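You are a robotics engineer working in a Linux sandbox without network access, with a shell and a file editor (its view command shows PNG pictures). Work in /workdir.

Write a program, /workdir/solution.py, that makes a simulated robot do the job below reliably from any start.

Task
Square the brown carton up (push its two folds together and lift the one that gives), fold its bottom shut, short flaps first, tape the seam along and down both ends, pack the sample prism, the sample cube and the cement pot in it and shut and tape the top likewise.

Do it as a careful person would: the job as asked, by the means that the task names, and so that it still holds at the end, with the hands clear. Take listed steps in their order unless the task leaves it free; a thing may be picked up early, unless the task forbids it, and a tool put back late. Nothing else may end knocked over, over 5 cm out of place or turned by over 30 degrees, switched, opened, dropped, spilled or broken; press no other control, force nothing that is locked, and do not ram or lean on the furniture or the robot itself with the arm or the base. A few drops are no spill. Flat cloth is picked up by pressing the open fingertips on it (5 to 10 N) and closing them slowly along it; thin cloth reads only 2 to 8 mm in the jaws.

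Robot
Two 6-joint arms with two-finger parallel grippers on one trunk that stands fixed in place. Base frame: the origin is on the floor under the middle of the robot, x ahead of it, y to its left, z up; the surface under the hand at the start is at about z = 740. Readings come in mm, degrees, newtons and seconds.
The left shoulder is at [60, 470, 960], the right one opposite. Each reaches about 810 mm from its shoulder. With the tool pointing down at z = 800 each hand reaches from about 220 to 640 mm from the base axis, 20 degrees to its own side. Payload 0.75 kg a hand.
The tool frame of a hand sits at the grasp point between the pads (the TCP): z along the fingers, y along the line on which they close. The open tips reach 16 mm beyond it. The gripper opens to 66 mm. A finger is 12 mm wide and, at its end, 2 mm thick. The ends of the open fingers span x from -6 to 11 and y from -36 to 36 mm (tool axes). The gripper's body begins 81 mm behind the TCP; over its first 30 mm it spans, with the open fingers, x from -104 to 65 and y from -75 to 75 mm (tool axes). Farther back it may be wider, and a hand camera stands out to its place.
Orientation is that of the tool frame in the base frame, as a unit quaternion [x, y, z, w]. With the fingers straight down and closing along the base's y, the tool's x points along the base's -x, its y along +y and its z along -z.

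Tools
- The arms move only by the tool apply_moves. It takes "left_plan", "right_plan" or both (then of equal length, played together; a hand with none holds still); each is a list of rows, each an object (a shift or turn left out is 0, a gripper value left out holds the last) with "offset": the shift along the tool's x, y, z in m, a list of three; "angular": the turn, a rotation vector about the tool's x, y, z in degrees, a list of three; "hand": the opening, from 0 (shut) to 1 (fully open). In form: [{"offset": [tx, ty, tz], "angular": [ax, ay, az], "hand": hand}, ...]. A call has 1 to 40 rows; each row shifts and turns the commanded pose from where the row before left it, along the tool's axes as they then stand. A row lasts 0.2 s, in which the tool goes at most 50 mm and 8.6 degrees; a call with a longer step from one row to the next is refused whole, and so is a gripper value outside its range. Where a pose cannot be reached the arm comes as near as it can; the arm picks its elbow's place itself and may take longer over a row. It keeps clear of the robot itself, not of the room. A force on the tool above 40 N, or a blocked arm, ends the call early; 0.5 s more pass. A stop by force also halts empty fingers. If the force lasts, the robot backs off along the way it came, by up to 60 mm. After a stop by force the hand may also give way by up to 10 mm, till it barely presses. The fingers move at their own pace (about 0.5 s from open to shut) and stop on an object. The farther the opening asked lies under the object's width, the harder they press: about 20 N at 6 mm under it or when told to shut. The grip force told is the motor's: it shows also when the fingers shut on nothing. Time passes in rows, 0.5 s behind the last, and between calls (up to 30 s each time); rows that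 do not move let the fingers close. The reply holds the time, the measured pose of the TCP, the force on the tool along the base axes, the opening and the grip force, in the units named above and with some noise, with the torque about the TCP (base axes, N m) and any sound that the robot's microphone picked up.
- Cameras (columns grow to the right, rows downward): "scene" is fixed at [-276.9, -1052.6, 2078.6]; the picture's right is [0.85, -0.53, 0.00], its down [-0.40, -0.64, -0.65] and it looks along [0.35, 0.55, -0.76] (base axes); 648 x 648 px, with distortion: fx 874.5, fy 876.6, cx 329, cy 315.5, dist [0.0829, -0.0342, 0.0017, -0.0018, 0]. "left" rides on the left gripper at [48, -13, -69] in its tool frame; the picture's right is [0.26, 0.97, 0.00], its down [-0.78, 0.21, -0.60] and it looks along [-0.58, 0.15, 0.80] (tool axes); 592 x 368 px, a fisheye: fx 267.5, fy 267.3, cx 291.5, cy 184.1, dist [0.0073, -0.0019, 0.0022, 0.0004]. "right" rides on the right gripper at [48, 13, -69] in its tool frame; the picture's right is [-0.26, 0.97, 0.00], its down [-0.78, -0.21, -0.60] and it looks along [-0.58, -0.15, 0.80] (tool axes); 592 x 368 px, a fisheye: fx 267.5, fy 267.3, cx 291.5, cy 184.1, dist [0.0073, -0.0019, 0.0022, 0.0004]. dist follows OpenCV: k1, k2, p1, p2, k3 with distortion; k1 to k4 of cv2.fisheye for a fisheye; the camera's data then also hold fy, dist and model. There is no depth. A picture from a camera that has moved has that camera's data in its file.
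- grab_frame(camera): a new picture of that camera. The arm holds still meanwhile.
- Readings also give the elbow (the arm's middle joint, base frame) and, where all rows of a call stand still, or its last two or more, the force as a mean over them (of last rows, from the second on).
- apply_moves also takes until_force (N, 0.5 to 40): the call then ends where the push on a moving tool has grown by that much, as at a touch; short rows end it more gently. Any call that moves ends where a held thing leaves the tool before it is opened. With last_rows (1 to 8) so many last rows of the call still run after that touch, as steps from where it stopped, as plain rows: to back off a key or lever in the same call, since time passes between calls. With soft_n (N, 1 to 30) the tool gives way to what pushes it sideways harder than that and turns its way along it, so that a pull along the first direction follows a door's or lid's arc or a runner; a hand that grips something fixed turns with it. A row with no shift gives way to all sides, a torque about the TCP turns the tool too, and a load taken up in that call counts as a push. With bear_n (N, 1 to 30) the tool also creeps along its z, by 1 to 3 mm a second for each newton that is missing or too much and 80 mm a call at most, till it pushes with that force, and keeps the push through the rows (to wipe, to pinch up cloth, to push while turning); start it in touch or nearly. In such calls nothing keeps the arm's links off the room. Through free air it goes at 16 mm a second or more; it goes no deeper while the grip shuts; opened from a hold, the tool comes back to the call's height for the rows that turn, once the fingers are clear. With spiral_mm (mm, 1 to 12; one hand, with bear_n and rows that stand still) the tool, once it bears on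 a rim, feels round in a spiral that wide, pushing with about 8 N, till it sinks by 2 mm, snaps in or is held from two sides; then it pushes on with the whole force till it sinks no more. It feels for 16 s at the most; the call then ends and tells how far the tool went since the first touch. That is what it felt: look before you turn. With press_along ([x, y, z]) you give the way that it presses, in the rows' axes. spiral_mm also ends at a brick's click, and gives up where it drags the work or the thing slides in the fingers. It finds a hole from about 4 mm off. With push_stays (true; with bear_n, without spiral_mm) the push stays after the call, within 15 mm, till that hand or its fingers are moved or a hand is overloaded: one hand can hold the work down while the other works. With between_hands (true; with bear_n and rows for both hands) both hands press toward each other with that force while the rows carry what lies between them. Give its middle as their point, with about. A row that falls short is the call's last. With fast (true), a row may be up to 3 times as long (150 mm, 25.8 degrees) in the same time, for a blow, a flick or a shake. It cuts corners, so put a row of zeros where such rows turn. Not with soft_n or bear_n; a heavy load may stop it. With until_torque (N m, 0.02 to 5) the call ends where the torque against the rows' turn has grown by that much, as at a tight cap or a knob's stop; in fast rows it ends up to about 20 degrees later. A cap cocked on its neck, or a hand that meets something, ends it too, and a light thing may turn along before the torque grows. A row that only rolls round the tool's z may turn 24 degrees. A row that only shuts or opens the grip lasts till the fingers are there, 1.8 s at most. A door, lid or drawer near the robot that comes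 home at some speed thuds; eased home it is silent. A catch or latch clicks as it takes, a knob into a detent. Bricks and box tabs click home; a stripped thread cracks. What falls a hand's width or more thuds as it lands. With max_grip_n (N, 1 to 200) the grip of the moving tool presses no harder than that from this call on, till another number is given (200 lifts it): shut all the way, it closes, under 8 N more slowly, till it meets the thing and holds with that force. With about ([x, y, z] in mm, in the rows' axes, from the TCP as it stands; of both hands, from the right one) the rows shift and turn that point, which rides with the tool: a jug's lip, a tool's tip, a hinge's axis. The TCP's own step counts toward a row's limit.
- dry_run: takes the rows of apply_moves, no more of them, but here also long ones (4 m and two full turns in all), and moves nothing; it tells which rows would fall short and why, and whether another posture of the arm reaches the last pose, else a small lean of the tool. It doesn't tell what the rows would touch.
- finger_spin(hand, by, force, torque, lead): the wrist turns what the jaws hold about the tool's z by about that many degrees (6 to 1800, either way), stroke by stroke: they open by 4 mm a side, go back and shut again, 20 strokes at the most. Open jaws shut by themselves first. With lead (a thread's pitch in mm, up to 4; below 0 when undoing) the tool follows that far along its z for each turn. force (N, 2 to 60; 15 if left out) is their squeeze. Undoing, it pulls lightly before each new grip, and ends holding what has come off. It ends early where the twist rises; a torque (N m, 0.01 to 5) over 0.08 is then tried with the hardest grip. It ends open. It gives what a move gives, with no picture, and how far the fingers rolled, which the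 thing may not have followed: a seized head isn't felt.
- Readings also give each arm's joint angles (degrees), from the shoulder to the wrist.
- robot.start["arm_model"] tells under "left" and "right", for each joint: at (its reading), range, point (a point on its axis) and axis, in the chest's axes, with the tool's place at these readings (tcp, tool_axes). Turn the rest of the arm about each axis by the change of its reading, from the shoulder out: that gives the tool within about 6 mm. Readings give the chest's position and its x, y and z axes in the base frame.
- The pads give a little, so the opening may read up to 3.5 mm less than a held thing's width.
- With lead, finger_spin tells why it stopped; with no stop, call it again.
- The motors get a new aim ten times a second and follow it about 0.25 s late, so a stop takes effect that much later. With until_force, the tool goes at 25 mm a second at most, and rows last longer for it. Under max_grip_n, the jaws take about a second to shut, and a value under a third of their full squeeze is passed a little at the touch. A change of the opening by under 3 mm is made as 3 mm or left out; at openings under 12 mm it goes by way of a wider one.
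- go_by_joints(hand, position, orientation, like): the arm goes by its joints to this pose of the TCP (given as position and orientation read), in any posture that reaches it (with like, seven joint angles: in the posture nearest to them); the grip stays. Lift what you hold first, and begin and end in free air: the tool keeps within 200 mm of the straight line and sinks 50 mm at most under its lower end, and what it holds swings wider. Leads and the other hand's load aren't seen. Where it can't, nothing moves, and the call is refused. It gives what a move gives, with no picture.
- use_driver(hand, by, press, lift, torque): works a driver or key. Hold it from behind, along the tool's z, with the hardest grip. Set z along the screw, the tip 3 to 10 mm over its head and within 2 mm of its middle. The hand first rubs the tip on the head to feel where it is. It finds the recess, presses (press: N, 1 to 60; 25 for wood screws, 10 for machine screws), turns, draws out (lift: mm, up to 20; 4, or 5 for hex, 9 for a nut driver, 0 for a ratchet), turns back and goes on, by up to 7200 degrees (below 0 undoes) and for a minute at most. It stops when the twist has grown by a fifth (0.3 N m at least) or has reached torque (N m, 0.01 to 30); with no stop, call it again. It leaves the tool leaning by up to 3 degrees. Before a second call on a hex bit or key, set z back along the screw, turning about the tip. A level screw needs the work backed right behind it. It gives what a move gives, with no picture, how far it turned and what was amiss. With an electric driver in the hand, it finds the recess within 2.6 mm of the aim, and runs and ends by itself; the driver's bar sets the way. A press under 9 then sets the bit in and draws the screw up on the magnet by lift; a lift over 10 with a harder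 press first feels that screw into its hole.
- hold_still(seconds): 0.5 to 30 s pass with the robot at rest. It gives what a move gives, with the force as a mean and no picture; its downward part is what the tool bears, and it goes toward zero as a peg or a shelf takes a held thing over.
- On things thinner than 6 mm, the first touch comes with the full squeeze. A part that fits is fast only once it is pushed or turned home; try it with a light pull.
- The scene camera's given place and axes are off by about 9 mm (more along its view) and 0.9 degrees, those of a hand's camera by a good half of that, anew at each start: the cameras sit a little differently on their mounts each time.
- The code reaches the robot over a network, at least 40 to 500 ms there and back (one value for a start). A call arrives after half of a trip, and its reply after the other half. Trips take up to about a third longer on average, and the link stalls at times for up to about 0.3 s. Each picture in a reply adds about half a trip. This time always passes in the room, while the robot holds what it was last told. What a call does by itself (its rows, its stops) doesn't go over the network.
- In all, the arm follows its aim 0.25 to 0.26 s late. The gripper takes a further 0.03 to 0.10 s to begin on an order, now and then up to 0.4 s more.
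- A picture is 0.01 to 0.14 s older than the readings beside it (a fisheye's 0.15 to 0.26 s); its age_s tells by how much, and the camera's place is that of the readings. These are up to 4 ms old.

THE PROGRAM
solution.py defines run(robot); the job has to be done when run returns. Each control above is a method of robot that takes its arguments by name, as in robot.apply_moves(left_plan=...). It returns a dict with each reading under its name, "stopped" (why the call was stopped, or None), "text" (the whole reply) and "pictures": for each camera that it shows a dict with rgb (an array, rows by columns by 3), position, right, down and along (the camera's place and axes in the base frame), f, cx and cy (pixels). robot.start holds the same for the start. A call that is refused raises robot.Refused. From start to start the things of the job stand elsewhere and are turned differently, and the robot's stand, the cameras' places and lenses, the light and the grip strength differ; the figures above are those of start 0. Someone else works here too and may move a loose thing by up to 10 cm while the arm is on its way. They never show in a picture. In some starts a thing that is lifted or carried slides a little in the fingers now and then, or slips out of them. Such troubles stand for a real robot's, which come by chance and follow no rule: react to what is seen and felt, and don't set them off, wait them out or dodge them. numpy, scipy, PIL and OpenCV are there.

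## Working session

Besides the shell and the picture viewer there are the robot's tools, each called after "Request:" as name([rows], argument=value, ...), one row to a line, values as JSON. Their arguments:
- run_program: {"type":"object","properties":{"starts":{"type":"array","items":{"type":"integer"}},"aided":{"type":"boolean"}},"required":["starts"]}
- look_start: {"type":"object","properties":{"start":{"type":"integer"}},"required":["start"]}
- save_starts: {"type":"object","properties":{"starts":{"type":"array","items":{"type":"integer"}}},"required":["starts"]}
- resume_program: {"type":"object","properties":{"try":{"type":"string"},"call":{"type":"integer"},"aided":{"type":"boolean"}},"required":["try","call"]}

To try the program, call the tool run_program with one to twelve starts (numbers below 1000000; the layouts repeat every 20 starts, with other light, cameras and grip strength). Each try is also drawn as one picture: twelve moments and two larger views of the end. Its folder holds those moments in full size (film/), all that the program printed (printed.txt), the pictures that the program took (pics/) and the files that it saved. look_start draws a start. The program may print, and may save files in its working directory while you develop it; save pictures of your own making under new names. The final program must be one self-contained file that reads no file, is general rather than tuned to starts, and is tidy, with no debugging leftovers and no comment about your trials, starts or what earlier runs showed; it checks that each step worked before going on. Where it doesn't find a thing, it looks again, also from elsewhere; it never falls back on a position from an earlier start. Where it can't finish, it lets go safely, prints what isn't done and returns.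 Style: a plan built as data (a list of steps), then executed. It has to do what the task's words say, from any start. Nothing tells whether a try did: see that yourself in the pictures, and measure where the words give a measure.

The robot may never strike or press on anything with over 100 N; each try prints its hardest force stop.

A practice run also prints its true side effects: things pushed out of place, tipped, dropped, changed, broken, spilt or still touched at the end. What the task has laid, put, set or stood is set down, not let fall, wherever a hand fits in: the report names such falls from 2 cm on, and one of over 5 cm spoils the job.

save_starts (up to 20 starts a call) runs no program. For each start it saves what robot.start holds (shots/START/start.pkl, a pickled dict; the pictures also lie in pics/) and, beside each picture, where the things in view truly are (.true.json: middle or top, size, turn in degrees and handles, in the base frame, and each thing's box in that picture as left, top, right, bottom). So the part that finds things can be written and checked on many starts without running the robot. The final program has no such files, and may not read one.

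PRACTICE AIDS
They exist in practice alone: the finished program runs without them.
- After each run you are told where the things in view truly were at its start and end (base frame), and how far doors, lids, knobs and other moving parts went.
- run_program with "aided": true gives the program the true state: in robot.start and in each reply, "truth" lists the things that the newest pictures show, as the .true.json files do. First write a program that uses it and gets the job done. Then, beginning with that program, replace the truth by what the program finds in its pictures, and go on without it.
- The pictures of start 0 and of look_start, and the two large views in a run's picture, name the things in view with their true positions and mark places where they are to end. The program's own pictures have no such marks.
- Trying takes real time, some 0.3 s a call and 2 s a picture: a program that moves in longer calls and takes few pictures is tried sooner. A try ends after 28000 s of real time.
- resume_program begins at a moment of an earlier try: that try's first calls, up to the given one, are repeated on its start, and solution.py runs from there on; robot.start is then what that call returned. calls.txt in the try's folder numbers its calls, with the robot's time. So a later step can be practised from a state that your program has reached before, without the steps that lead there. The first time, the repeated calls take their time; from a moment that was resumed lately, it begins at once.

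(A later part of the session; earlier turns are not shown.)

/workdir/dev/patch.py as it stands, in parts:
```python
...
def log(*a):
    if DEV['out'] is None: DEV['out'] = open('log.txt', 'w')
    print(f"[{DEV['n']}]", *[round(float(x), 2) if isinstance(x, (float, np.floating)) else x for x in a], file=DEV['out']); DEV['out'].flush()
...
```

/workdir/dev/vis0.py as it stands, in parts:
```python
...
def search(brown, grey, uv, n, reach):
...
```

View /workdir/tmp/s1.png

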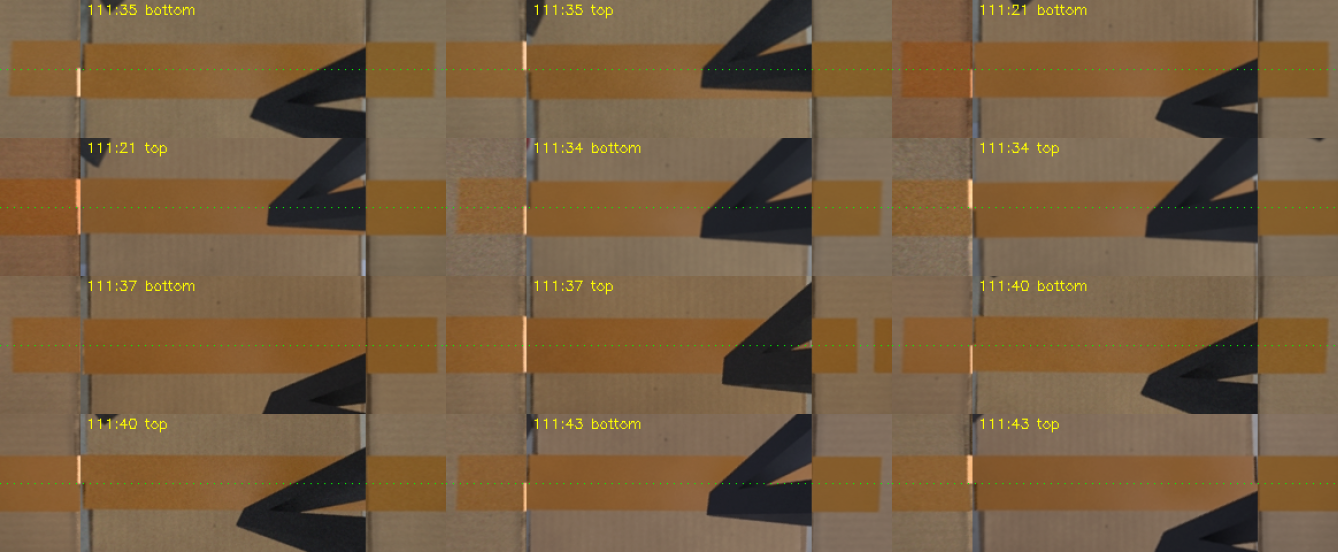

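View /workdir/tmp/s.png

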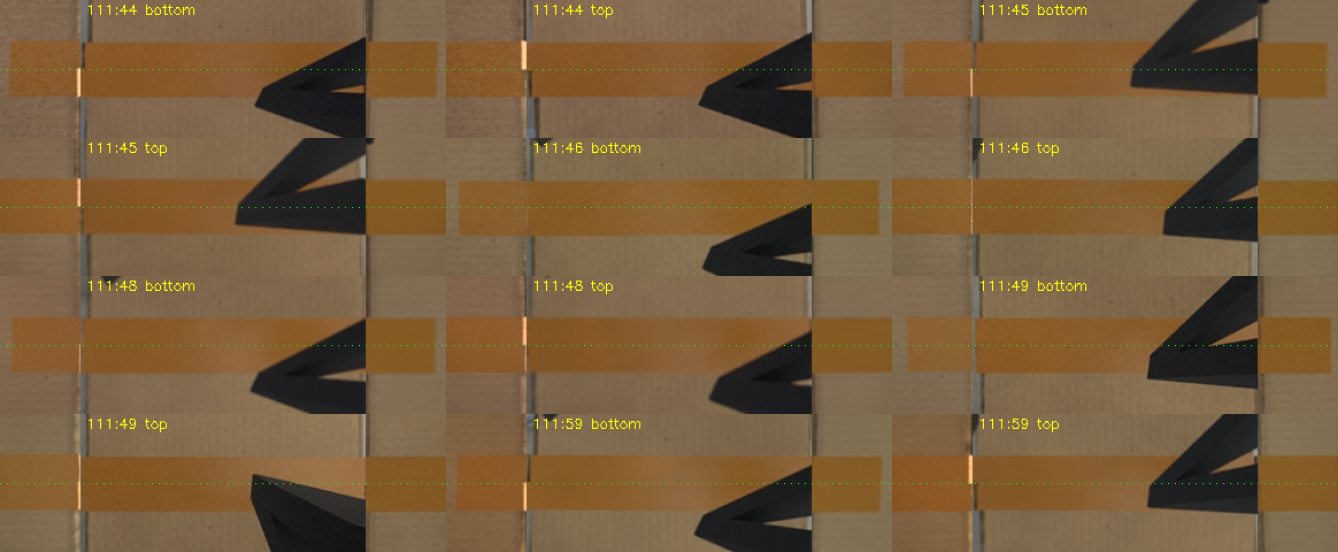

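```bash
cd /workdir; cat src/h_tape.py
```

```text
# ---------------------------------------------------------------------------------------- tape

GUN_PINCH, GUN_WEIGHT = vec(-76, -17, 27), 4.0          # where the pads take the handle
HANGING_X = 470.0                                       # from here on a gun that slips falls clear of the platform
PINCH_POINT = vec(2, 0, 12)                             # about which the gun swings in a light grip, in the tool frame
# A seat: how far the gun has swung, rocked and twisted between the pads, its shift toward one of them,
# and where along and across the handle they pinch it.
SEAT = vec(22.5, 0, 0, 0, -80, 28)


def gun_hold(seat):
    """The gun's pose in the tool frame, for one seat or many."""
    swing, rock, twist, shift, along, across = np.moveaxis(seat, -1, 0)
    pinched = np.stack([along, np.full_like(along, HANDLE[1]), across], -1)
    return pose(PINCH_POINT + shift[..., None] * Y, spin(1, swing - 90) @ spin(2, rock) @ spin(0, twist)) @ pose(-pinched)


def hold_gun(job, seat):
    job.seat, hold = seat, gun_hold(seat)
    job.holds["right"] = ("tape gun", hold)
    job.right.load, job.right.contact = (GUN_WEIGHT, apply(hold, GUN_CENTRE)), apply(hold, ROLLER)
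    job.right.cargo = np.column_stack([apply(hold, GUN_BALLS[:, :3]), GUN_BALLS[:, 3]])


def fit_seat(job, seats, sigma):
    """Measures how the gun sits in the hand, beginning with the best of some seats; tells whether it is seen there."""
    views, tool = [job.look("right"), job.look("scene", cargo=False)], job.right.tool()
    if job.right.width < 12:
        raise Trouble("the tape gun has left the hand")
    middle = tool @ gun_hold(seats.mean(0))
    glossy = apply(middle, HANDLE + np.linspace(20, -60, 5)[:, None] * X)
    views[0].hiding = np.column_stack([glossy, np.full(5, 17)])
    for used, least in ((views, 0.38), (views[:1], 0.48)):
        seat = seats[sweep(used, HELD_GUN.at(middle), tool @ gun_hold(seats) @ inv(middle), 1.5)]
        found = fit(used, lambda x: HELD_GUN.at(tool @ gun_hold(seat + x)), sigma, step=4, slack=1)
        if found.share > least and found.count > 20:
            hold_gun(job, seat + found.x)
            truth_gun(job, found)  #dev
            return True
        log('  unseen', len(used), found.count, found.share)  #dev
    return False


def sight_gun(job):
    """Measures the seat of a gun that may have slid anywhere between the pads; tells whether it is seen."""
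    return fit_seat(job, SEAT + grid(span(16, 2), span(7, 1.4), (0,), (0,), span(20, 4), span(5, 5)), (4, 4, 0.3, 0.5, 4, 2))


def measure_gun(job):
    if not sight_gun(job):
        raise Trouble("the tape gun is not seen in the hand")


def follow_gun(job):
    """Measures how far the gun has swung and rocked between the fingers, as it does under load."""
    seats = job.seat * (1, 0, 0, 0, 1, 1) + grid(span(5, 1), span(13, 1), *[(0,)] * 4)
    if not fit_seat(job, seats, (3, 4, 0.3, 0.5, 2, 0.5)):
        measure_gun(job)


def roomiest(job, ways):
    """Of several lists of poses for the right hand at the gun, the one that has the most room and leans least."""
    def rating(way):
        q = job.right.joints(np.array(way))
        if not easy(q).all() or np.abs(np.diff(q, axis=0)).max() > 150:
            return -1e3
        room = job.clearance("right", q, ignore=("gun", "table")).min()
        return min(room, 20) - 30 * way[0][2, 2] - 0.01 * np.abs(q[0] - HOME).sum()

    return max(ways, key=rating)


def sweep_gun(job, start, way, push=NONE):
    """Leads the shut right fingertips from a point along a way."""
    hands = [pointing(start, heading(angle), dip) for angle in range(0, 360, 30) for dip in (88, 75, 62)]
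    above, T, end = roomiest(job, [[shifted(T, 100 * Z), T, shifted(T, way)] for T in hands])
    job.grip("right", 0)
    job.travel("right", above)
    job.move(speed=8, right=[shifted(T, 8 * Z), (T, push * Z), (end, push), end, shifted(end, 100 * Z)])
    job.gun = None


def topple_gun(job):
    """Tips the gun over from its edge onto its plate."""
    across = job.gun[:3, 2]
    sweep_gun(job, apply(job.gun, ROLL) * (1, 1, 0) + (TABLE + 90) * Z + 55 * across, -80 * across)


def way_home(job):
    return (apply(job.gun_home, GUN_CENTRE) - apply(job.gun, GUN_CENTRE)) * (1, 1, 0)


def drag_gun(job):
    """Draws the gun toward its first place, with the fingertips on its roll."""
    way, top = way_home(job), apply(job.gun, GUN_CENTRE) * (1, 1, 0) + (TABLE + 57) * Z
    sweep_gun(job, top, unit(way) * min(110, norm(way)), 3 * unit(way) - 8 * Z)


def lower_gun(job):
    """Takes a leaning gun by its handle, draws it off what it leans on and lets it down."""
    grip, head = apply(job.gun, (GUN_PINCH[0], *HANDLE[1:])), apply(job.gun, ROLLER)
    toward, way = unit(job.gun[:3, 0] * (1, 1, 0)), way_home(job)
    way = unit(way) * np.clip(norm(way), 130, 200)
    flat = (head + way - norm(head - grip) * toward) * (1, 1, 0) + (TABLE + 45) * Z
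    stops = [grip + 90 * Z, grip, grip + 10 * Z, grip + 10 * Z + way, flat]
    above, *stops = roomiest(job, [[pointing(stop, sign * toward, dip, at=PINCH_POINT) for stop in stops]
                                   for sign in (1, -1) for dip in (90, 75, 60, 45)])
    job.grip("right", 1)
    job.travel("right", above)
    job.move(speed=8, rest=2, right=stops[0])
    job.grip("right", 0, 12)
    job.gun = None
    job.move(speed=8, rest=2, right=stops[1:])
    job.grip("right", 1)
    job.shift("right", 120 * Z, speed=15)


def over_gun(job, place, height=0, dip=90):
    """The right hand over the handle of a gun that lies flat, turned as far toward its line as the wrist goes."""
    pinch, toward = apply(place, GUN_PINCH) + height * Z, unit(place[:3, 0] * (1, 1, 0)) * np.sign(place[2, 2])
    hands = [pointing(pinch, spin(2, turn) @ toward, dip, at=PINCH_POINT) for turn in (0, 4, -4, 8, -8, 11, -11)]
    return next((T for T in hands if easy(job.right.joints(T))), hands[0])


def holding_gun_up(job, place, dip=90):
    """The right hand high enough for the gun to hang, and so far out that it would fall clear of the platform."""
    toward = unit(place[:3, 0] * (1, 1, 0)) * np.sign(place[2, 2])
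    ahead = np.clip((HANGING_X - apply(place, GUN_PINCH)[0]) / toward[0], 0, 160) if min(toward[0], place[2, 2]) > 0.5 else 0
    return shifted(over_gun(job, place, 275, dip), ahead * toward)


def see_gun(job, reach):
    """Measures the gun from the right hand above it; forgets its place if it is not seen there."""
    scene, hand = job.look("scene"), job.look("right")
    place, found = fit_on_table([scene, hand], GUN, job.gun, reach)
    if found.share < 0.55:
        place, found = fit_on_table([hand], GUN, job.gun, reach)
    truth_place('blue tape gun', place, found)  #dev
    job.gun = place if found.share > 0.5 and found.count > 30 else None


def come_to_gun(job):
    """Takes the open right hand over the gun's handle, after bringing the gun to lie flat and within reach."""
    def handy():
        q = job.right.joints(np.array([over_gun(job, job.gun), holding_gun_up(job, job.gun)]))
        log('  handy', easy(q), job.clearance("right", q, ignore=("gun", "table")))  #dev
        return easy(q).all() and job.clearance("right", q, ignore=("gun", "table")).min() > 4

    for _ in range(8):
        if job.gun is None:
            job.find_gun()
        if not lies_level(job.gun):
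            lower_gun(job)
        elif abs(job.gun[2, 2]) < 0.5:
            topple_gun(job)
        elif not handy() and norm(way_home(job)) > 40:
            drag_gun(job)
        else:
            before = job.gun
            job.grip("right", 1)
            job.travel("right", over_gun(job, before, 110))
            see_gun(job, 14)
            if job.gun is not None and gap(job.gun, before)[0] < 10:
                return
    raise Trouble("the tape gun does not stay in its place")


def take_gun(job):
    """Lifts the gun in a light grip, so that it swings down, leans the hand and grips hard."""
    come_to_gun(job)
    place = job.gun
    T, trim = over_gun(job, place), job.settle("right", over_gun(job, place, 28)) * (1, 1, 0)
    T = shifted(T, job.feel("right", shifted(T, trim + (TABLE - apply(T, FINGERTIP)[2]) * Z)) * Z)
    job.settle("right", T)
    job.grip("right", 0, 12)
    width = job.grip("right", 0, 12)
    log('  gun width', width)  #dev
    if abs(width - 21) > 6:
        raise Trouble("the hand has missed the tape gun")
    job.gun = None
    hold_gun(job, SEAT * (0, 1, 1, 1, 1, 1))
    job.move(speed=10, right=holding_gun_up(job, place))
    job.travel("right", holding_gun_up(job, job.gun_home))
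    hold_gun(job, SEAT)
    job.move(turn=3, rest=3, right=holding_gun_up(job, job.gun_home, 55))
    job.grip("right", 0)
    sight_gun(job)


# The roller's way: its place along the seam and above the carton's middle, the gun's pitch, the push along the seam
# and down, how far that push rocks the gun in the fingers (as last seen, if not given), and a shift aside.
WALL, FIRM = 135.5, 6.3                                 # the roller's place on an end wall; the rock at which the pads hold
TO_START = ((-156, 70, -68), (-156, 40, -78), (-156, 15, -86), (-138, 15, -86))
UP_START = ((15, -86), (28, -82), (40, -78), (50, -74))    # height and pitch; the push is what the tape needs to take
OVER_START = ((-WALL, 57, -70, 2, 0, 5), (-WALL, 66, -66, 0.5, 0, 2), (-122, 74, -63), (-108, 72, -62))
FIRST_STRETCH = ((-108, 68, -62, 0.7, 5, 0.7), (-104, 68, -62, 1, 8, 3.3), (-88, 68, -62, 1, 10, 5.5), (-68, 68, -63, 1, 10, FIRM))
ALONG_SEAM = ((-40, 67, -62, 1, 10, FIRM), (0, 67, -60, 1, 10, FIRM), (40, 67, -58, 1, 9, FIRM), (75, 68, -52, 0.5, 7, FIRM),
              (100, 68, -45, 0.5, 5.5, FIRM), (112, 68, -38, 0.5, 4.5, 6))
OVER_END = ((114, 69, -35, 0, 3, 4), (116, 69, -35, 0, 1.5, 1), (120, 72, -35, 0, 0, -1.5), (139, 68, -35))
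DOWN_END = tuple((WALL, height, -35, -5.5, 0, -FIRM, -6) for height in (36, 26, 15))
CUT = ((WALL, 4, -35, -5.5, 0, -FIRM, -6), *((WALL, 4, pitch, -3.2, 0, -FIRM, -5) for pitch in (-42, -50, -57)),
       (170, 2, -50))


def roller_at(job, along, height, pitch, forward=0, down=0, rock=None, aside=0):
    """The right hand's pose and push for the roller at a place over the carton; less steep if out of reach."""
    frame, seat = job.carton.frame, job.seat.copy()
    seat[1] = seat[1] if rock is None else rock

    def hand(less):
        R = frame[:3, :3] @ spin(1, 180 + pitch + less) @ spin(0, -90)
        return pose(apply(frame, (along, aside, height)) - R @ ROLLER, R) @ inv(gun_hold(seat))

    return job.right.within_reach(hand), forward * job.carton.along - down * Z


def roll(job, waypoints, speed=5):
    """Leads the roller through waypoints; gives the sounds heard: "rip" as tape runs off, "snap" as it parts."""
    job.heard.clear()
    for waypoint in waypoints:
        job.move(speed=speed, turn=2, rest=2, right=roller_at(job, *waypoint))
        follow_gun(job)
        truth_roller(job, waypoint)  #dev
    return set(job.heard)


def stick_tape(job, height, pitch, least):
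    """Presses the roller on the left wall, harder and harder, till tape runs off; gives a push that keeps it running."""
    for push in np.arange(least, 9):
        if "rip" in roll(job, [(-WALL, height, pitch, push, 0, FIRM)], 4):
            return max(push + 0.5, 4.5)
    raise Trouble("the tape does not take on the carton's end")


def climb_start_wall(job):
    """Sticks the tape's end on the left wall and rolls it up to the edge; gives the sounds heard on the way."""
    push = stick_tape(job, *UP_START[0], 3)
    job.glance_at_carton("left")
    heard = roll(job, [(-WALL, *stop, push, 0, FIRM) for stop in UP_START[1:3]])
    if "rip" not in heard:
        push = stick_tape(job, *UP_START[2], push + 1)
    return heard | roll(job, [(-WALL, *UP_START[3], push, 0, FIRM)])


def roller_place(job):
    return apply(inv(job.carton.frame), job.right.tip)


def meet_end_wall(job):
    """Brings the roller onto the right wall below its edge, on which it would ride up; gives the sounds heard."""
    heard = set()
    for height in (46, 40, 34):
        heard |= roll(job, [(141, height + 2, -35), (WALL, height, -35, -2.5, 0, -3.5, -2), (WALL, height, -35, -4.5, 0, -6, -4)], 4)
        if roller_place(job)[2] < TOP - 6:
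            return heard
    raise Trouble("the roller does not get over the carton's edge")


def press_beside_seam(job):
    """Moves the left fingertips out of the gun's way, to keep the carton from sliding."""
    beside = FOLD_NEAR._replace(offset=-20, radius=24)
    T, job.pressing = job.left.goal, False
    job.move(speed=8, left=[(T, -3 * Z), shifted(T, 14 * Z - 10 * job.carton.frame[:3, 1]),
                            on_flap(job, "left", beside, 90, above=16)[0], on_flap(job, "left", beside, 90, 14)])


def tape_seam(job):
    """Lays one strip up the left wall, along the seam and down the right wall, and cuts it."""
    near = shifted(job.right.goal, (job.carton.frame[0, 3] + 20 - job.right.tip[0]) * X + 50 * Z)
    job.move(speed=20, turn=4, right=[near, roller_at(job, 250, 100, -65, aside=60)])
    measure_gun(job)
    job.move(speed=20, turn=4, right=[roller_at(job, 60, 100, -55, aside=80), roller_at(job, -150, 100, -60, aside=60)])
    job.move(speed=5, left=(job.left.goal, job.left.push - 2.5 * Z))
    measure_gun(job)
    roll(job, TO_START, 8)
    heard = climb_start_wall(job) | roll(job, OVER_START + FIRST_STRETCH)
    press_beside_seam(job)
    job.glance_at_carton("left")
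    heard |= roll(job, ALONG_SEAM) | roll(job, OVER_END, 4) | meet_end_wall(job) | roll(job, DOWN_END, 4)
    cut = "snap" in roll(job, CUT, 5)
    job.move(speed=8, left=[(job.left.goal, -2 * Z), shifted(job.left.goal, 25 * Z), shifted(job.left.goal, 90 * Z)])
    if "snap" in heard or not cut:
        raise Trouble("the tape has not gone on in one strip")


def bare_places(carton, views):
    """The places along the seam and down the end walls that have the hue of the card beside them, and no gloss."""
    places = [(along, TOP, Z) for along in span(108, 18)]
    places += [(end * (HALF_LONG + BOARD), TOP - depth, end * carton.along) for end in (-1, 1) for depth in (12, 22, 32)]
    band, bare = span(14, 2), []
    for along, height, outward in places:
        points, contrasts = apply(carton.frame, grid((along,), np.r_[band, band / 2 - 44, band / 2 + 44], (height,))), []
        for view in views:
            if view.sees(points).all() and unit(view.T[:3, 3] - points[0]) @ outward > 0.2:
                brown, grey = (np.median(view.sample(tint, view.project(points)).reshape(3, -1), 1) for tint in ("brown", "grey"))
                contrasts.append(np.abs(brown[0] - brown[1:]).min() + 2 * max(grey[0] - grey[1:].max(), 0))
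        log('  tape', along, height, np.round(100 * np.array(contrasts)))  #dev
        if contrasts and max(contrasts) < 0.045:
            bare.append((along, height))
    return bare


def check_tape(job):
    """Looks at the strip from above and from both ends."""
    frame = job.carton.frame
    for side in SIDES:
        job.grip(side, 1)
    above = job.look_at("right", apply(frame, (-50, 0, TOP)), apply(frame, (30, 0, TOP + 220)))
    for side, end in reversed(SIGN.items()):
        job.face(side, apply(frame, (90 * end, 0, TOP)), apply(frame, (290 * end, 0, TOP + 130)))
    views = job.measure_carton(*SIDES)
    if job.carton.shows_open(views, job.gun):
        raise Trouble("the tape does not hold the flaps")
    if bare_places(job.carton, views + [above]):
        raise Trouble("the tape does not run all the way")


def lay_gun_down(job):
    """Stands the gun on its roller end at its first place and lets it swing flat in a light grip."""
    home, hold = job.gun_home, job.holds["right"][1]
    foot, grip = ROLLER * (1, 1, 0), apply(inv(hold), PINCH_POINT)

    def gun(pitch):
        return home @ pose(foot) @ pose(NONE, spin(1, pitch)) @ pose(-foot - 12 * sind(pitch) * X)

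    def hand(pitch, dip):
        return pointing(apply(gun(pitch), grip), home[:3, 0], dip, at=PINCH_POINT)

    along, _, height = roller_place(job)
    if along < WALL + 20:
        job.move(speed=15, turn=3, right=[roller_at(job, stop, 110, -60, aside=70) for stop in np.linspace(along, 280, 3)])
    elif along < 240:
        job.move(speed=8, turn=2, right=roller_at(job, 300, height + 10, -50))
    upright, dip = gun(72) @ inv(hold), 72 - atand(hold[0, 0], hold[2, 0])
    level_with = shifted(upright, (job.right.goal[0, 3] - upright[0, 3]) * X + 60 * Z)
    job.move(speed=20, turn=4, right=[level_with, shifted(upright, 45 * Z)])
    job.move(speed=6, rest=2, right=upright)
    job.right.load = (GUN_WEIGHT / 2, PINCH_POINT)
    job.grip("right", 0, 12)
    job.move(speed=7, turn=3, right=[hand(72 * (1 - t), dip + (90 - dip) * min(1, 1.3 * t)) for t in np.linspace(0.15, 1, 8)])
    job.forget_hold("right")
    job.gun = home
    job.move(rest=2, right=job.right.goal)
    job.grip("right", 1)
    job.shift("right", 120 * Z, speed=15)


def put_gun_back(job):
    """Lays the gun down, and anew if it does not lie as it did at first."""
    for _ in range(3):
        if "right" in job.holds:
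            lay_gun_down(job)
            see_gun(job, 28)
        if job.gun is None:
            job.find_gun()
        distance, angle = gap(job.gun, job.gun_home)
        if distance < 38 and angle < 20:
            return
        take_gun(job)
    raise Trouble("the tape gun does not come to lie in its place")
```

```bash
cd /workdir; awk '/===== tape top/,/===== gun back again/' runs/111_start37/log.txt | cut -c1-210 | head -40
```

```text
[993] ===== tape top clock 1505 cpu 199
[997]   hold pivot 19.0 inplane 0.5 twist 0.2 grip [-80.59 -16.09  34.7 ] roller [ 77.49 -33.94 220.7 ] (121, 0.72) w 21.9 | true pivot 18.6 inplane -0.4 twist 0.0 grip [-78.97 -16.71  39.55] roller [ 80.02 -36
[1002]   hold pivot 18.7 inplane -2.3 twist -0.1 grip [-82.39 -16.51  35.98] roller [ 78.   -44.56 220.39] (115, 0.82) w 21.9 | true pivot 18.0 inplane -2.2 twist 0.0 grip [-82.14 -16.39  38.95] roller [ 78.19 
[1006]   hold pivot 19.0 inplane -2.3 twist -0.0 grip [-84.83 -16.35  35.8 ] roller [ 79.47 -44.69 222.46] (114, 0.81) w 21.9 | true pivot 18.4 inplane -2.6 twist 0.0 grip [-84.25 -16.8   39.59] roller [ 80.83 
[1006]   roll (-156, 70, -68) sw 19.0/18.4 rk -2.3 at [-155.    1.   66.] pitch -68 true [-154.   -1.   67.] [] cent [407.0, -81.0, 797.0] yaw -91.0 tilt 90 90 88
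[1010]   hold pivot 19.2 inplane -2.1 twist -0.1 grip [-84.89 -16.28  35.74] roller [ 80.33 -44.1  222.34] (108, 0.73) w 21.9 | true pivot 18.4 inplane -2.3 twist 0.0 grip [-84.69 -16.25  39.92] roller [ 81.06 
[1010]   roll (-156, 40, -78) sw 19.2/18.4 rk -2.1 at [-154.   -3.   39.] pitch -76 true [-153.   -3.   39.] [] cent [407.0, -81.0, 797.0] yaw -91.0 tilt 90 90 88
[1014]   hold pivot 19.1 inplane -2.2 twist -0.1 grip [-85.38 -16.2   35.63] roller [ 80.   -44.27 222.97] (104, 0.67) w 21.9 | true pivot 18.1 inplane -2.2 twist 0.0 grip [-84.58 -16.34  40.22] roller [ 80.29 
[1014]   roll (-156, 15, -86) sw 19.1/18.1 rk -2.2 at [-156.    1.   14.] pitch -78 true [-156.    0.   14.] [] cent [407.0, -81.0, 797.0] yaw -91.0 tilt 90 90 88
[1018]   hold pivot 19.2 inplane -1.9 twist 0.1 grip [-84.8  -16.26  35.57] roller [ 79.92 -43.09 222.6 ] (100, 0.69) w 21.9 | true pivot 18.3 inplane -2.2 twist 0.0 grip [-84.27 -16.87  39.48] roller [ 80.38 -
[1018]   roll (-138, 15, -86) sw 19.2/18.3 rk -1.9 at [-139.   -1.    7.] pitch -80 true [-138.   -2.    7.] [] cent [407.0, -81.0, 797.0] yaw -91.0 tilt 90 90 88
[1022]   hold pivot 18.4 inplane 6.6 twist 0.2 grip [-87.37 -16.2   35.68] roller [ 79.16  -9.5  229.75] (102, 0.58) w 22.8 | true pivot 17.8 inplane 6.7 twist 0.0 grip [-86.12 -15.64  39.99] roller [ 80.95  -9
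[1022]   roll (-135.5, 15, -86, 3, 0, 6.3) sw 18.4/17.8 rk 6.6 at [-138.    4.   11.] pitch -76 true [-138.    2.   12.] [] cent [407.0, -81.0, 797.0] yaw -91.0 tilt 90 90 88
[1023]   ! {'heard': 'rip'}
[1026]   hold pivot 18.3 inplane 7.0 twist 0.4 grip [-87.43 -16.27  35.63] roller [ 78.6   -7.63 230.06] (99, 0.64) w 23.1 | true pivot 17.6 inplane 6.7 twist 0.0 grip [-85.77 -16.14  40.23] roller [ 80.28  -9.
[1026]   roll (-135.5, 15, -86, 4, 0, 6.3) sw 18.3/17.6 rk 7.0 at [-138.   -0.    6.] pitch -76 true [-137.   -2.    8.] ['rip'] cent [407.0, -81.0, 797.0] yaw -91.0 tilt 90 90 88
[1029]   carton upright [324.75 -83.07] -90.47 shear 92.0 [90 90 90 90] (18, 'l', 112, 0.96) front wall [411. -81. 798.] | true cent [407.0, -81.0, 797.0] yaw -91.0 tilt 90 90.0 90 90 88 90
[1030]   ! {'heard': 'rip'}
[1033]   hold pivot 18.3 inplane 6.9 twist 0.4 grip [-87.91 -16.03  35.3 ] roller [ 78.38  -8.26 230.65] (105, 0.67) w 23.1 | true pivot 18.1 inplane 6.6 twist 0.0 grip [-86.27 -15.84  39.18] roller [ 81.32  -9
[1033]   roll (-135.5, 28, -82, 4.5, 0, 6.3) sw 18.3/18.1 rk 6.9 at [-139.   -4.   25.] pitch -74 true [-137.   -8.   26.] ['rip'] cent [407.0, -81.0, 797.0] yaw -91.0 tilt 90 90 88
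[1034]   ! {'heard': 'rip'}
[1037]   hold pivot 18.3 inplane 7.0 twist 0.3 grip [-87.48 -16.48  35.83] roller [ 79.09  -7.59 229.92] (104, 0.61) w 23.1 | true pivot 18.2 inplane 7.1 twist 0.0 grip [-86.32 -16.19  40.05] roller [ 82.51  -7
[1037]   roll (-135.5, 40, -78, 4.5, 0, 6.3) sw 18.3/18.2 rk 7.0 at [-138.   -4.   36.] pitch -73 true [-138.   -8.   37.] ['rip', 'rip'] cent [407.0, -81.0, 797.0] yaw -91.0 tilt 90 90 88
[1041]   hold pivot 18.3 inplane 6.8 twist 0.4 grip [-87.37 -16.14  35.44] roller [ 78.43  -8.81 230.04] (106, 0.62) w 23.1 | true pivot 17.5 inplane 6.4 twist 0.0 grip [-85.5  -16.43  39.75] roller [ 79.31 -10
[1041]   roll (-135.5, 50, -74, 4.5, 0, 6.3) sw 18.3/17.5 rk 6.8 at [-138.   -2.   46.] pitch -73 true [-136.   -3.   48.] [] cent [407.0, -81.0, 797.0] yaw -91.0 tilt 90 90 88
[1045]   hold pivot 18.1 inplane 6.5 twist 0.6 grip [-87.52 -15.96  35.34] roller [ 77.7  -10.08 230.42] (113, 0.67) w 22.8 | true pivot 18.0 inplane 6.2 twist 0.0 grip [-85.93 -16.35  39.41] roller [ 81.08 -11
[1045]   roll (-135.5, 57, -70, 2, 0, 5) sw 18.1/18.0 rk 6.5 at [-137.    2.   54.] pitch -69 true [-136.   -2.   56.] [] cent [407.0, -81.0, 797.0] yaw -91.0 tilt 90 90 88
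[1049]   hold pivot 18.1 inplane 0.4 twist 0.1 grip [-87.69 -16.28  35.18] roller [ 77.16 -33.97 228.31] (121, 0.77) w 21.9 | true pivot 17.3 inplane 0.9 twist 0.0 grip [-87.41 -16.09  39.33] roller [ 78.04 -32
[1049]   roll (-135.5, 66, -66, 0.5, 0, 2) sw 18.1/17.3 rk 0.4 at [-130.   -0.   61.] pitch -68 true [-132.   -1.   62.] [] cent [407.0, -81.0, 797.0] yaw -91.0 tilt 90 90 88
[1053]   hold pivot 18.2 inplane -0.3 twist 0.1 grip [-87.42 -16.36  35.22] roller [ 77.05 -36.71 227.6 ] (125, 0.74) w 21.9 | true pivot 17.2 inplane -0.7 twist 0.0 grip [-86.76 -17.22  39.58] roller [ 77.39 -
[1053]   roll (-122, 74, -63) sw 18.2/17.2 rk -0.3 at [-120.    1.   70.] pitch -64 true [-118.    0.   70.] [] cent [407.0, -81.0, 797.0] yaw -91.0 tilt 90 90 88
[1057]   hold pivot 18.1 inplane -0.4 twist 0.0 grip [-88.34 -16.05  34.73] roller [ 76.67 -37.44 228.63] (107, 0.64) w 21.9 | true pivot 17.3 inplane -0.1 twist 0.0 grip [-87.03 -15.75  39.11] roller [ 77.47 -
[1057]   roll (-108, 72, -62) sw 18.1/17.3 rk -0.4 at [-111.    0.   70.] pitch -62 true [-111.   -1.   71.] [] cent [407.0, -81.0, 797.0] yaw -91.0 tilt 90 90 88
[1058]   ! {'heard': 'rip'}
[1061]   hold pivot 18.7 inplane 0.4 twist 0.1 grip [-87.79 -16.15  34.82] roller [ 79.11 -34.37 227.68] (110, 0.64) w 21.9 | true pivot 17.5 inplane 0.1 twist 0.0 grip [-86.59 -16.8   39.47] roller [ 78.64 -34
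[1061]   roll (-108, 68, -62, 0.7, 5, 0.7) sw 18.7/17.5 rk 0.4 at [-106.   -0.   67.] pitch -62 true [-105.   -0.   68.] ['rip'] cent [407.0, -81.0, 797.0] yaw -91.0 tilt 90 90 90
[1065]   hold pivot 18.8 inplane 5.0 twist 0.2 grip [-87.64 -15.9   34.7 ] roller [ 79.83 -15.89 229.45] (108, 0.59) w 22.5 | true pivot 18.0 inplane 4.3 twist 0.0 grip [-86.31 -16.84  39.2 ] roller [ 80.59 -18
[1065]   roll (-104, 68, -62, 1, 8, 3.3) sw 18.8/18.0 rk 5.0 at [-106.   -1.   67.] pitch -60 true [-103.   -2.   67.] ['rip'] cent [407.0, -81.0, 797.0] yaw -91.0 tilt 90 90 90
[1066]   ! {'heard': 'rip'}
[1069]   hold pivot 18.7 inplane 6.6 twist 0.3 grip [-87.86 -15.73  34.61] roller [ 79.58  -9.62 230.16] (106, 0.59) w 22.8 | true pivot 18.1 inplane 6.1 twist 0.0 grip [-86.05 -15.92  39.09] roller [ 81.04 -11
```

```bash
cd /workdir; awk '/===== tape top/,/===== gun back again/' runs/111_start37/log.txt | grep -v "hold pivot\|heard" | cut -c1-130 | tail -16; echo; for s in 35 21 34 37 40 43 44 45 46 48 49 59; do echo -n "$s: "; grep "roll (135.5, \(36\|26\|15\|4\), -35" runs/111_start$s/log.txt | sed -E "s/.*true \[([^]]*)\] (\[[^]]*\]).*/\1 \2/" | awk '{printf "%s%s ", $3, ($4=="[]"?"-":"r")}'; echo; done
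```

```text
[1105]   roll (114, 69, -35, 0, 3, 4) sw 19.3/19.4 rk 4.4 at [115.  -7.  66.] pitch -35 true [116. -11.  68.] [] cent [407.0, -81.
[1109]   roll (116, 69, -35, 0, 1.5, 1) sw 20.4/20.3 rk 0.7 at [116.  -4.  66.] pitch -35 true [117.  -9.  67.] [] cent [407.0, -8
[1113]   roll (120, 72, -35, 0, 0, -1.5) sw 20.3/20.5 rk -1.8 at [121.  -1.  70.] pitch -36 true [122.  -5.  71.] [] cent [407.0, 
[1117]   roll (139, 68, -35) sw 20.2/20.0 rk -1.8 at [138.  -1.  67.] pitch -35 true [139.  -4.  69.] [] cent [407.0, -81.0, 797.0
[1121]   roll (141, 48, -35) sw 20.1/20.0 rk -1.9 at [142.   1.  45.] pitch -35 true [142.  -3.  48.] [] cent [407.0, -81.0, 797.0
[1125]   roll (135.5, 46, -35, -2.5, 0, -3.5, -2) sw 19.2/19.5 rk -4.4 at [135.   1.  43.] pitch -36 true [135.  -5.  45.] [] cent
[1129]   roll (135.5, 46, -35, -4.5, 0, -6, -4) sw 17.5/18.3 rk -7.0 at [134.   0.  42.] pitch -36 true [135.  -7.  43.] [] cent [
[1133]   roll (135.5, 36, -35, -5.5, 0, -6.3, -6) sw 17.4/18.0 rk -7.1 at [134.  -3.  37.] pitch -36 true [135.  -9.  39.] ['rip']
[1137]   roll (135.5, 26, -35, -5.5, 0, -6.3, -6) sw 17.5/18.2 rk -7.1 at [135.  -7.  25.] pitch -35 true [135. -13.  27.] ['rip',
[1141]   roll (135.5, 15, -35, -5.5, 0, -6.3, -6) sw 17.5/17.6 rk -7.0 at [135.  -7.  14.] pitch -36 true [135. -11.  15.] ['rip',
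[1145]   roll (135.5, 4, -35, -5.5, 0, -6.3, -6) sw 17.6/18.0 rk -7.0 at [135.  -9.   1.] pitch -36 true [135. -14.   3.] [] cent 
[1149]   roll (135.5, 4, -42, -3.2, 0, -6.3, -5) sw 17.6/17.4 rk -7.0 at [135.  -4.   1.] pitch -42 true [134.  -7.   5.] [] cent 
[1153]   roll (135.5, 4, -50, -3.2, 0, -6.3, -5) sw 17.8/18.1 rk -7.0 at [136.  -3.   2.] pitch -51 true [136.  -8.   4.] ['snap']
[1157]   roll (135.5, 4, -57, -3.2, 0, -6.3, -5) sw 17.2/17.8 rk -7.1 at [139.   1.   1.] pitch -58 true [140.  -5.   4.] ['snap']
[1161]   roll (170, 2, -50) sw 17.3/18.2 rk -6.9 at [171.  -1.  -0.] pitch -50 true [173.  -8.   2.] ['snap'] cent [407.0, -81.0, 
[1162] ===== gun back again clock 1713 cpu 243

35: 39.r 27.r 14.r 4.- 33.r 25.r 11.r 0.- 
21: 38.- 29.r 18.r 7.r 37.- 24.r 15.r 4.- 
34: 39.- 30.r 18.r 6.r 40.- 29.r 18.r 7.r 
37: 37.- 27.r 16.r 3.- 39.r 27.r 15.r 3.- 
40: 39.- 28.r 17.r 7.r 38.- 26.r 17.r 4.r 
43: 37.- 28.r 16.r 5.r 38.- 28.r 17.r 4.r 
44: 40.- 28.r 19.r 7.r 42.- 28.r 15.r 5.- 
45: 39.r 28.r 18.r 6.r 34.r 24.r 12.r 2.- 
46: 37.- 25.r 15.r 4.- 37.- 26.- 13.r 2.- 
48: 40.- 26.r 16.r 6.- 38.- 26.r 15.r 4.- 
49: 37.- 26.r 16.r 5.- 39.- 26.- 16.r 4.- 
59: 39.- 26.r 18.r 6.r 37.- 27.r 14.r 5.- 
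```

```bash
cd /workdir; cat > dev/lateral.py <<'EOF'
import sys, glob, re, numpy as np, collections
D = collections.OrderedDict()
for t in sys.argv[1:]:
  for f in sorted(glob.glob(f'/workdir/runs/{t}_start*/log.txt')):
    step = None
    for l in open(f):
        if '=====' in l: step = l.split('===== ')[1].split(' clock')[0]
        m = re.search(r'roll (\([^)]*\)).* at \[([^]]*)\].* true \[([^]]*)\]', l)
        if m: D.setdefault(m[1], {}).setdefault(step, []).append([float(m[2].split()[1]), float(m[3].split()[1])])
for w, d in D.items():
    print(w.ljust(46), *[f"{s[5:8]} n{len(v):2d} est {np.mean(v,0)[0]:5.1f}±{np.std(v,0)[0]:.1f} true {np.mean(v,0)[1]:5.1f}±{np.std(v,0)[1]:.1f} [{np.min(v,0)[1]:.0f},{np.max(v,0)[1]:.0f}] |" for s, v in d.items()])
EOF
python3 dev/lateral.py 106 111
```

```text
(-156, 70, -68)                                bot n26 est  -1.0±1.5 true   4.1±5.0 [-8,12] | top n21 est  -0.4±2.4 true   2.4±4.7 [-6,10] |
(-156, 40, -78)                                bot n26 est  -0.5±1.4 true   4.5±5.7 [-6,14] | top n21 est  -1.2±2.4 true   3.1±5.6 [-11,11] |
(-156, 15, -86)                                bot n26 est   0.7±1.6 true   5.3±5.9 [-9,16] | top n21 est   1.0±1.9 true   4.6±5.2 [-7,13] |
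(-138, 15, -86)                                bot n26 est  -1.4±1.4 true   3.7±5.7 [-10,12] | top n21 est  -0.1±1.8 true   3.2±5.9 [-14,12] |
(-135.5, 15, -86, 3, 0, 6.3)                   bot n26 est   0.1±2.0 true   4.9±5.6 [-8,15] | top n21 est  -2.7±2.6 true   0.5±5.6 [-17,10] |
(-135.5, 28, -82, 4.5, 0, 6.3)                 bot n18 est   0.8±2.2 true   4.0±6.2 [-12,13] | top n21 est  -2.6±1.7 true  -0.1±6.0 [-14,12] |
(-135.5, 40, -78, 4.5, 0, 6.3)                 bot n18 est   0.6±3.3 true   3.9±6.4 [-11,15] | top n21 est  -3.3±3.3 true  -0.2±7.0 [-18,13] |
(-135.5, 50, -74, 4.5, 0, 6.3)                 bot n17 est   2.6±3.9 true   5.2±7.3 [-15,18] | top n20 est  -0.3±3.7 true   1.9±5.9 [-8,15] |
(-135.5, 57, -70, 2, 0, 5)                     bot n21 est   2.4±2.1 true   5.6±4.9 [-6,14] | top n21 est   1.8±2.2 true   4.6±5.1 [-10,13] |
(-135.5, 66, -66, 0.5, 0, 2)                   bot n21 est   2.6±3.1 true   5.4±5.8 [-10,15] | top n21 est   2.0±1.8 true   5.3±5.2 [-7,13] |
(-122, 74, -63)                                bot n21 est  -0.2±2.8 true   3.1±5.0 [-9,12] | top n21 est   1.6±3.4 true   3.9±5.5 [-12,13] |
(-108, 72, -62)                                bot n21 est   0.3±1.5 true   4.0±5.3 [-9,13] | top n21 est  -0.5±2.6 true   2.7±5.5 [-13,11] |
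(-108, 68, -62, 0.7, 5, 0.7)                   bot n21 est   0.4±1.1 true   3.4±4.9 [-9,13] | top n21 est   0.2±1.8 true   3.5±4.9 [-6,14] |
(-104, 68, -62, 1, 8, 3.3)                     bot n21 est  -0.0±1.2 true   3.0±5.3 [-12,14] | top n21 est  -0.2±1.4 true   3.2±4.9 [-7,13] |
(-88, 68, -62, 1, 10, 5.5)                     bot n21 est  -0.8±1.4 true   1.8±5.1 [-10,13] | top n21 est  -0.8±2.7 true   2.1±5.2 [-7,14] |
(-68, 68, -63, 1, 10, 6.3)                     bot n21 est  -1.8±1.3 true   1.3±5.7 [-14,12] | top n21 est  -1.8±2.0 true   1.3±4.6 [-6,12] |
(-40, 67, -62, 1, 10, 6.3)                     bot n21 est   0.7±1.7 true   2.7±5.4 [-9,14] | top n21 est   0.1±2.1 true   2.4±4.4 [-6,11] |
(0, 67, -60, 1, 10, 6.3)                       bot n21 est   0.1±2.1 true   2.2±5.2 [-11,13] | top n21 est   0.7±1.7 true   2.6±4.9 [-6,12] |
(40, 67, -58, 1, 9, 6.3)                       bot n21 est   1.9±2.0 true   3.6±4.7 [-3,12] | top n21 est   0.9±2.2 true   1.8±4.8 [-5,14] |
(75, 68, -52, 0.5, 7, 6.3)                     bot n21 est   0.0±2.3 true   0.8±5.0 [-9,9] | top n21 est   1.0±1.9 true   1.3±5.4 [-8,12] |
(100, 68, -45, 0.5, 5.5, 6.3)                  bot n21 est   0.5±2.2 true   0.4±4.2 [-7,9] | top n21 est   0.4±2.8 true   0.2±4.6 [-8,11] |
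(112, 68, -38, 0.5, 4.5, 6)                    bot n21 est  -2.2±2.6 true  -0.5±4.4 [-11,6] | top n21 est  -1.8±2.2 true  -0.2±4.8 [-13,8] |
(114, 69, -35, 0, 3, 4)                        bot n21 est  -2.3±2.2 true  -0.2±4.1 [-9,6] | top n21 est  -2.0±2.2 true  -0.0±4.2 [-11,7] |
(116, 69, -35, 0, 1.5, 1)                      bot n21 est  -0.2±2.0 true   1.8±3.8 [-9,8] | top n21 est   0.4±2.4 true   1.9±4.2 [-9,8] |
(120, 72, -35, 0, 0, -1.5)                     bot n21 est  -0.6±1.2 true   1.2±4.4 [-7,7] | top n21 est  -0.7±1.6 true   1.0±4.1 [-10,7] |
(139, 68, -35)                                 bot n21 est   0.3±1.2 true   1.8±4.0 [-6,9] | top n21 est  -0.2±1.6 true   1.7±4.6 [-11,8] |
(141, 48, -35)                                 bot n21 est   1.2±1.5 true   2.9±4.8 [-7,11] | top n21 est   0.8±1.7 true   2.6±4.4 [-9,8] |
(135.5, 46, -35, -2.5, 0, -3.5, -2)            bot n21 est   2.1±1.9 true   3.1±3.5 [-5,9] | top n21 est   1.0±1.8 true   2.0±4.5 [-9,8] |
(135.5, 46, -35, -4.5, 0, -6, -4)              bot n21 est  -1.1±1.9 true  -0.9±4.7 [-9,7] | top n21 est  -0.8±3.2 true  -0.5±5.1 [-13,8] |
(135.5, 36, -35, -5.5, 0, -6.3, -6)            bot n21 est  -4.0±1.2 true  -4.0±4.1 [-13,1] | top n21 est  -4.3±2.7 true  -4.1±4.6 [-12,5] |
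(135.5, 26, -35, -5.5, 0, -6.3, -6)            bot n21 est  -2.9±2.0 true  -2.3±4.6 [-12,5] | top n21 est  -2.9±2.3 true  -3.1±5.2 [-13,6] |
(135.5, 15, -35, -5.5, 0, -6.3, -6)            bot n21 est  -1.9±2.0 true  -2.1±4.1 [-11,5] | top n21 est  -3.3±2.5 true  -3.3±5.8 [-14,6] |
(135.5, 4, -35, -5.5, 0, -6.3, -6)             bot n21 est  -2.4±2.0 true  -1.9±4.5 [-11,5] | top n21 est  -2.9±3.4 true  -3.9±5.8 [-18,7] |
(135.5, 4, -42, -3.2, 0, -6.3, -5)             bot n21 est  -1.2±2.2 true  -1.5±4.1 [-11,6] | top n21 est  -1.6±3.0 true  -2.1±6.6 [-20,11] |
(135.5, 4, -50, -3.2, 0, -6.3, -5)             bot n21 est  -1.8±2.2 true  -2.1±4.7 [-16,5] | top n21 est  -0.5±2.7 true  -1.8±6.8 [-22,10] |
(135.5, 4, -57, -3.2, 0, -6.3, -5)             bot n21 est   0.5±3.3 true  -0.6±5.3 [-18,7] | top n21 est   1.0±2.5 true  -0.4±6.2 [-21,10] |
(170, 2, -50)                                  bot n21 est  -0.9±3.7 true  -1.3±5.6 [-13,10] | top n21 est  -0.9±3.3 true  -1.2±6.4 [-22,7] |
(-135.5, 15, -86, 4, 0, 6.3)                   top n 9 est  -2.6±1.2 true   0.0±3.4 [-7,5] | bot n10 est   0.7±2.0 true   2.0±5.0 [-9,8] |
(141, 42, -35)                                 top n 1 est   1.0±0.0 true   6.0±0.0 [6,6] |
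(135.5, 40, -35, -2.5, 0, -3.5, -2)            top n 1 est  -2.0±0.0 true   5.0±0.0 [5,5] |
(135.5, 40, -35, -4.5, 0, -6, -4)              top n 1 est  -1.0±0.0 true   3.0±0.0 [3,3] |
(-135.5, 15, -86, 5, 0, 6.3)                   bot n 3 est   0.7±1.7 true   3.3±0.5 [3,4] |
(-135.5, 28, -82, 5.5, 0, 6.3)                 bot n 3 est   1.7±2.5 true   4.0±3.6 [1,9] |
(-135.5, 40, -78, 5.5, 0, 6.3)                 bot n 4 est   2.5±1.1 true   3.0±3.9 [-3,7] | top n 1 est  -3.0±0.0 true   1.0±0.0 [1,1] |
(-135.5, 50, -74, 5.5, 0, 6.3)                 bot n 3 est   2.7±2.5 true   5.3±3.7 [1,10] |
(-135.5, 50, -74, 6, 0, 6.3)                   bot n 1 est   1.0±0.0 true  -3.0±0.0 [-3,-3] | top n 1 est   2.0±0.0 true   4.0±0.0 [4,4] |
```

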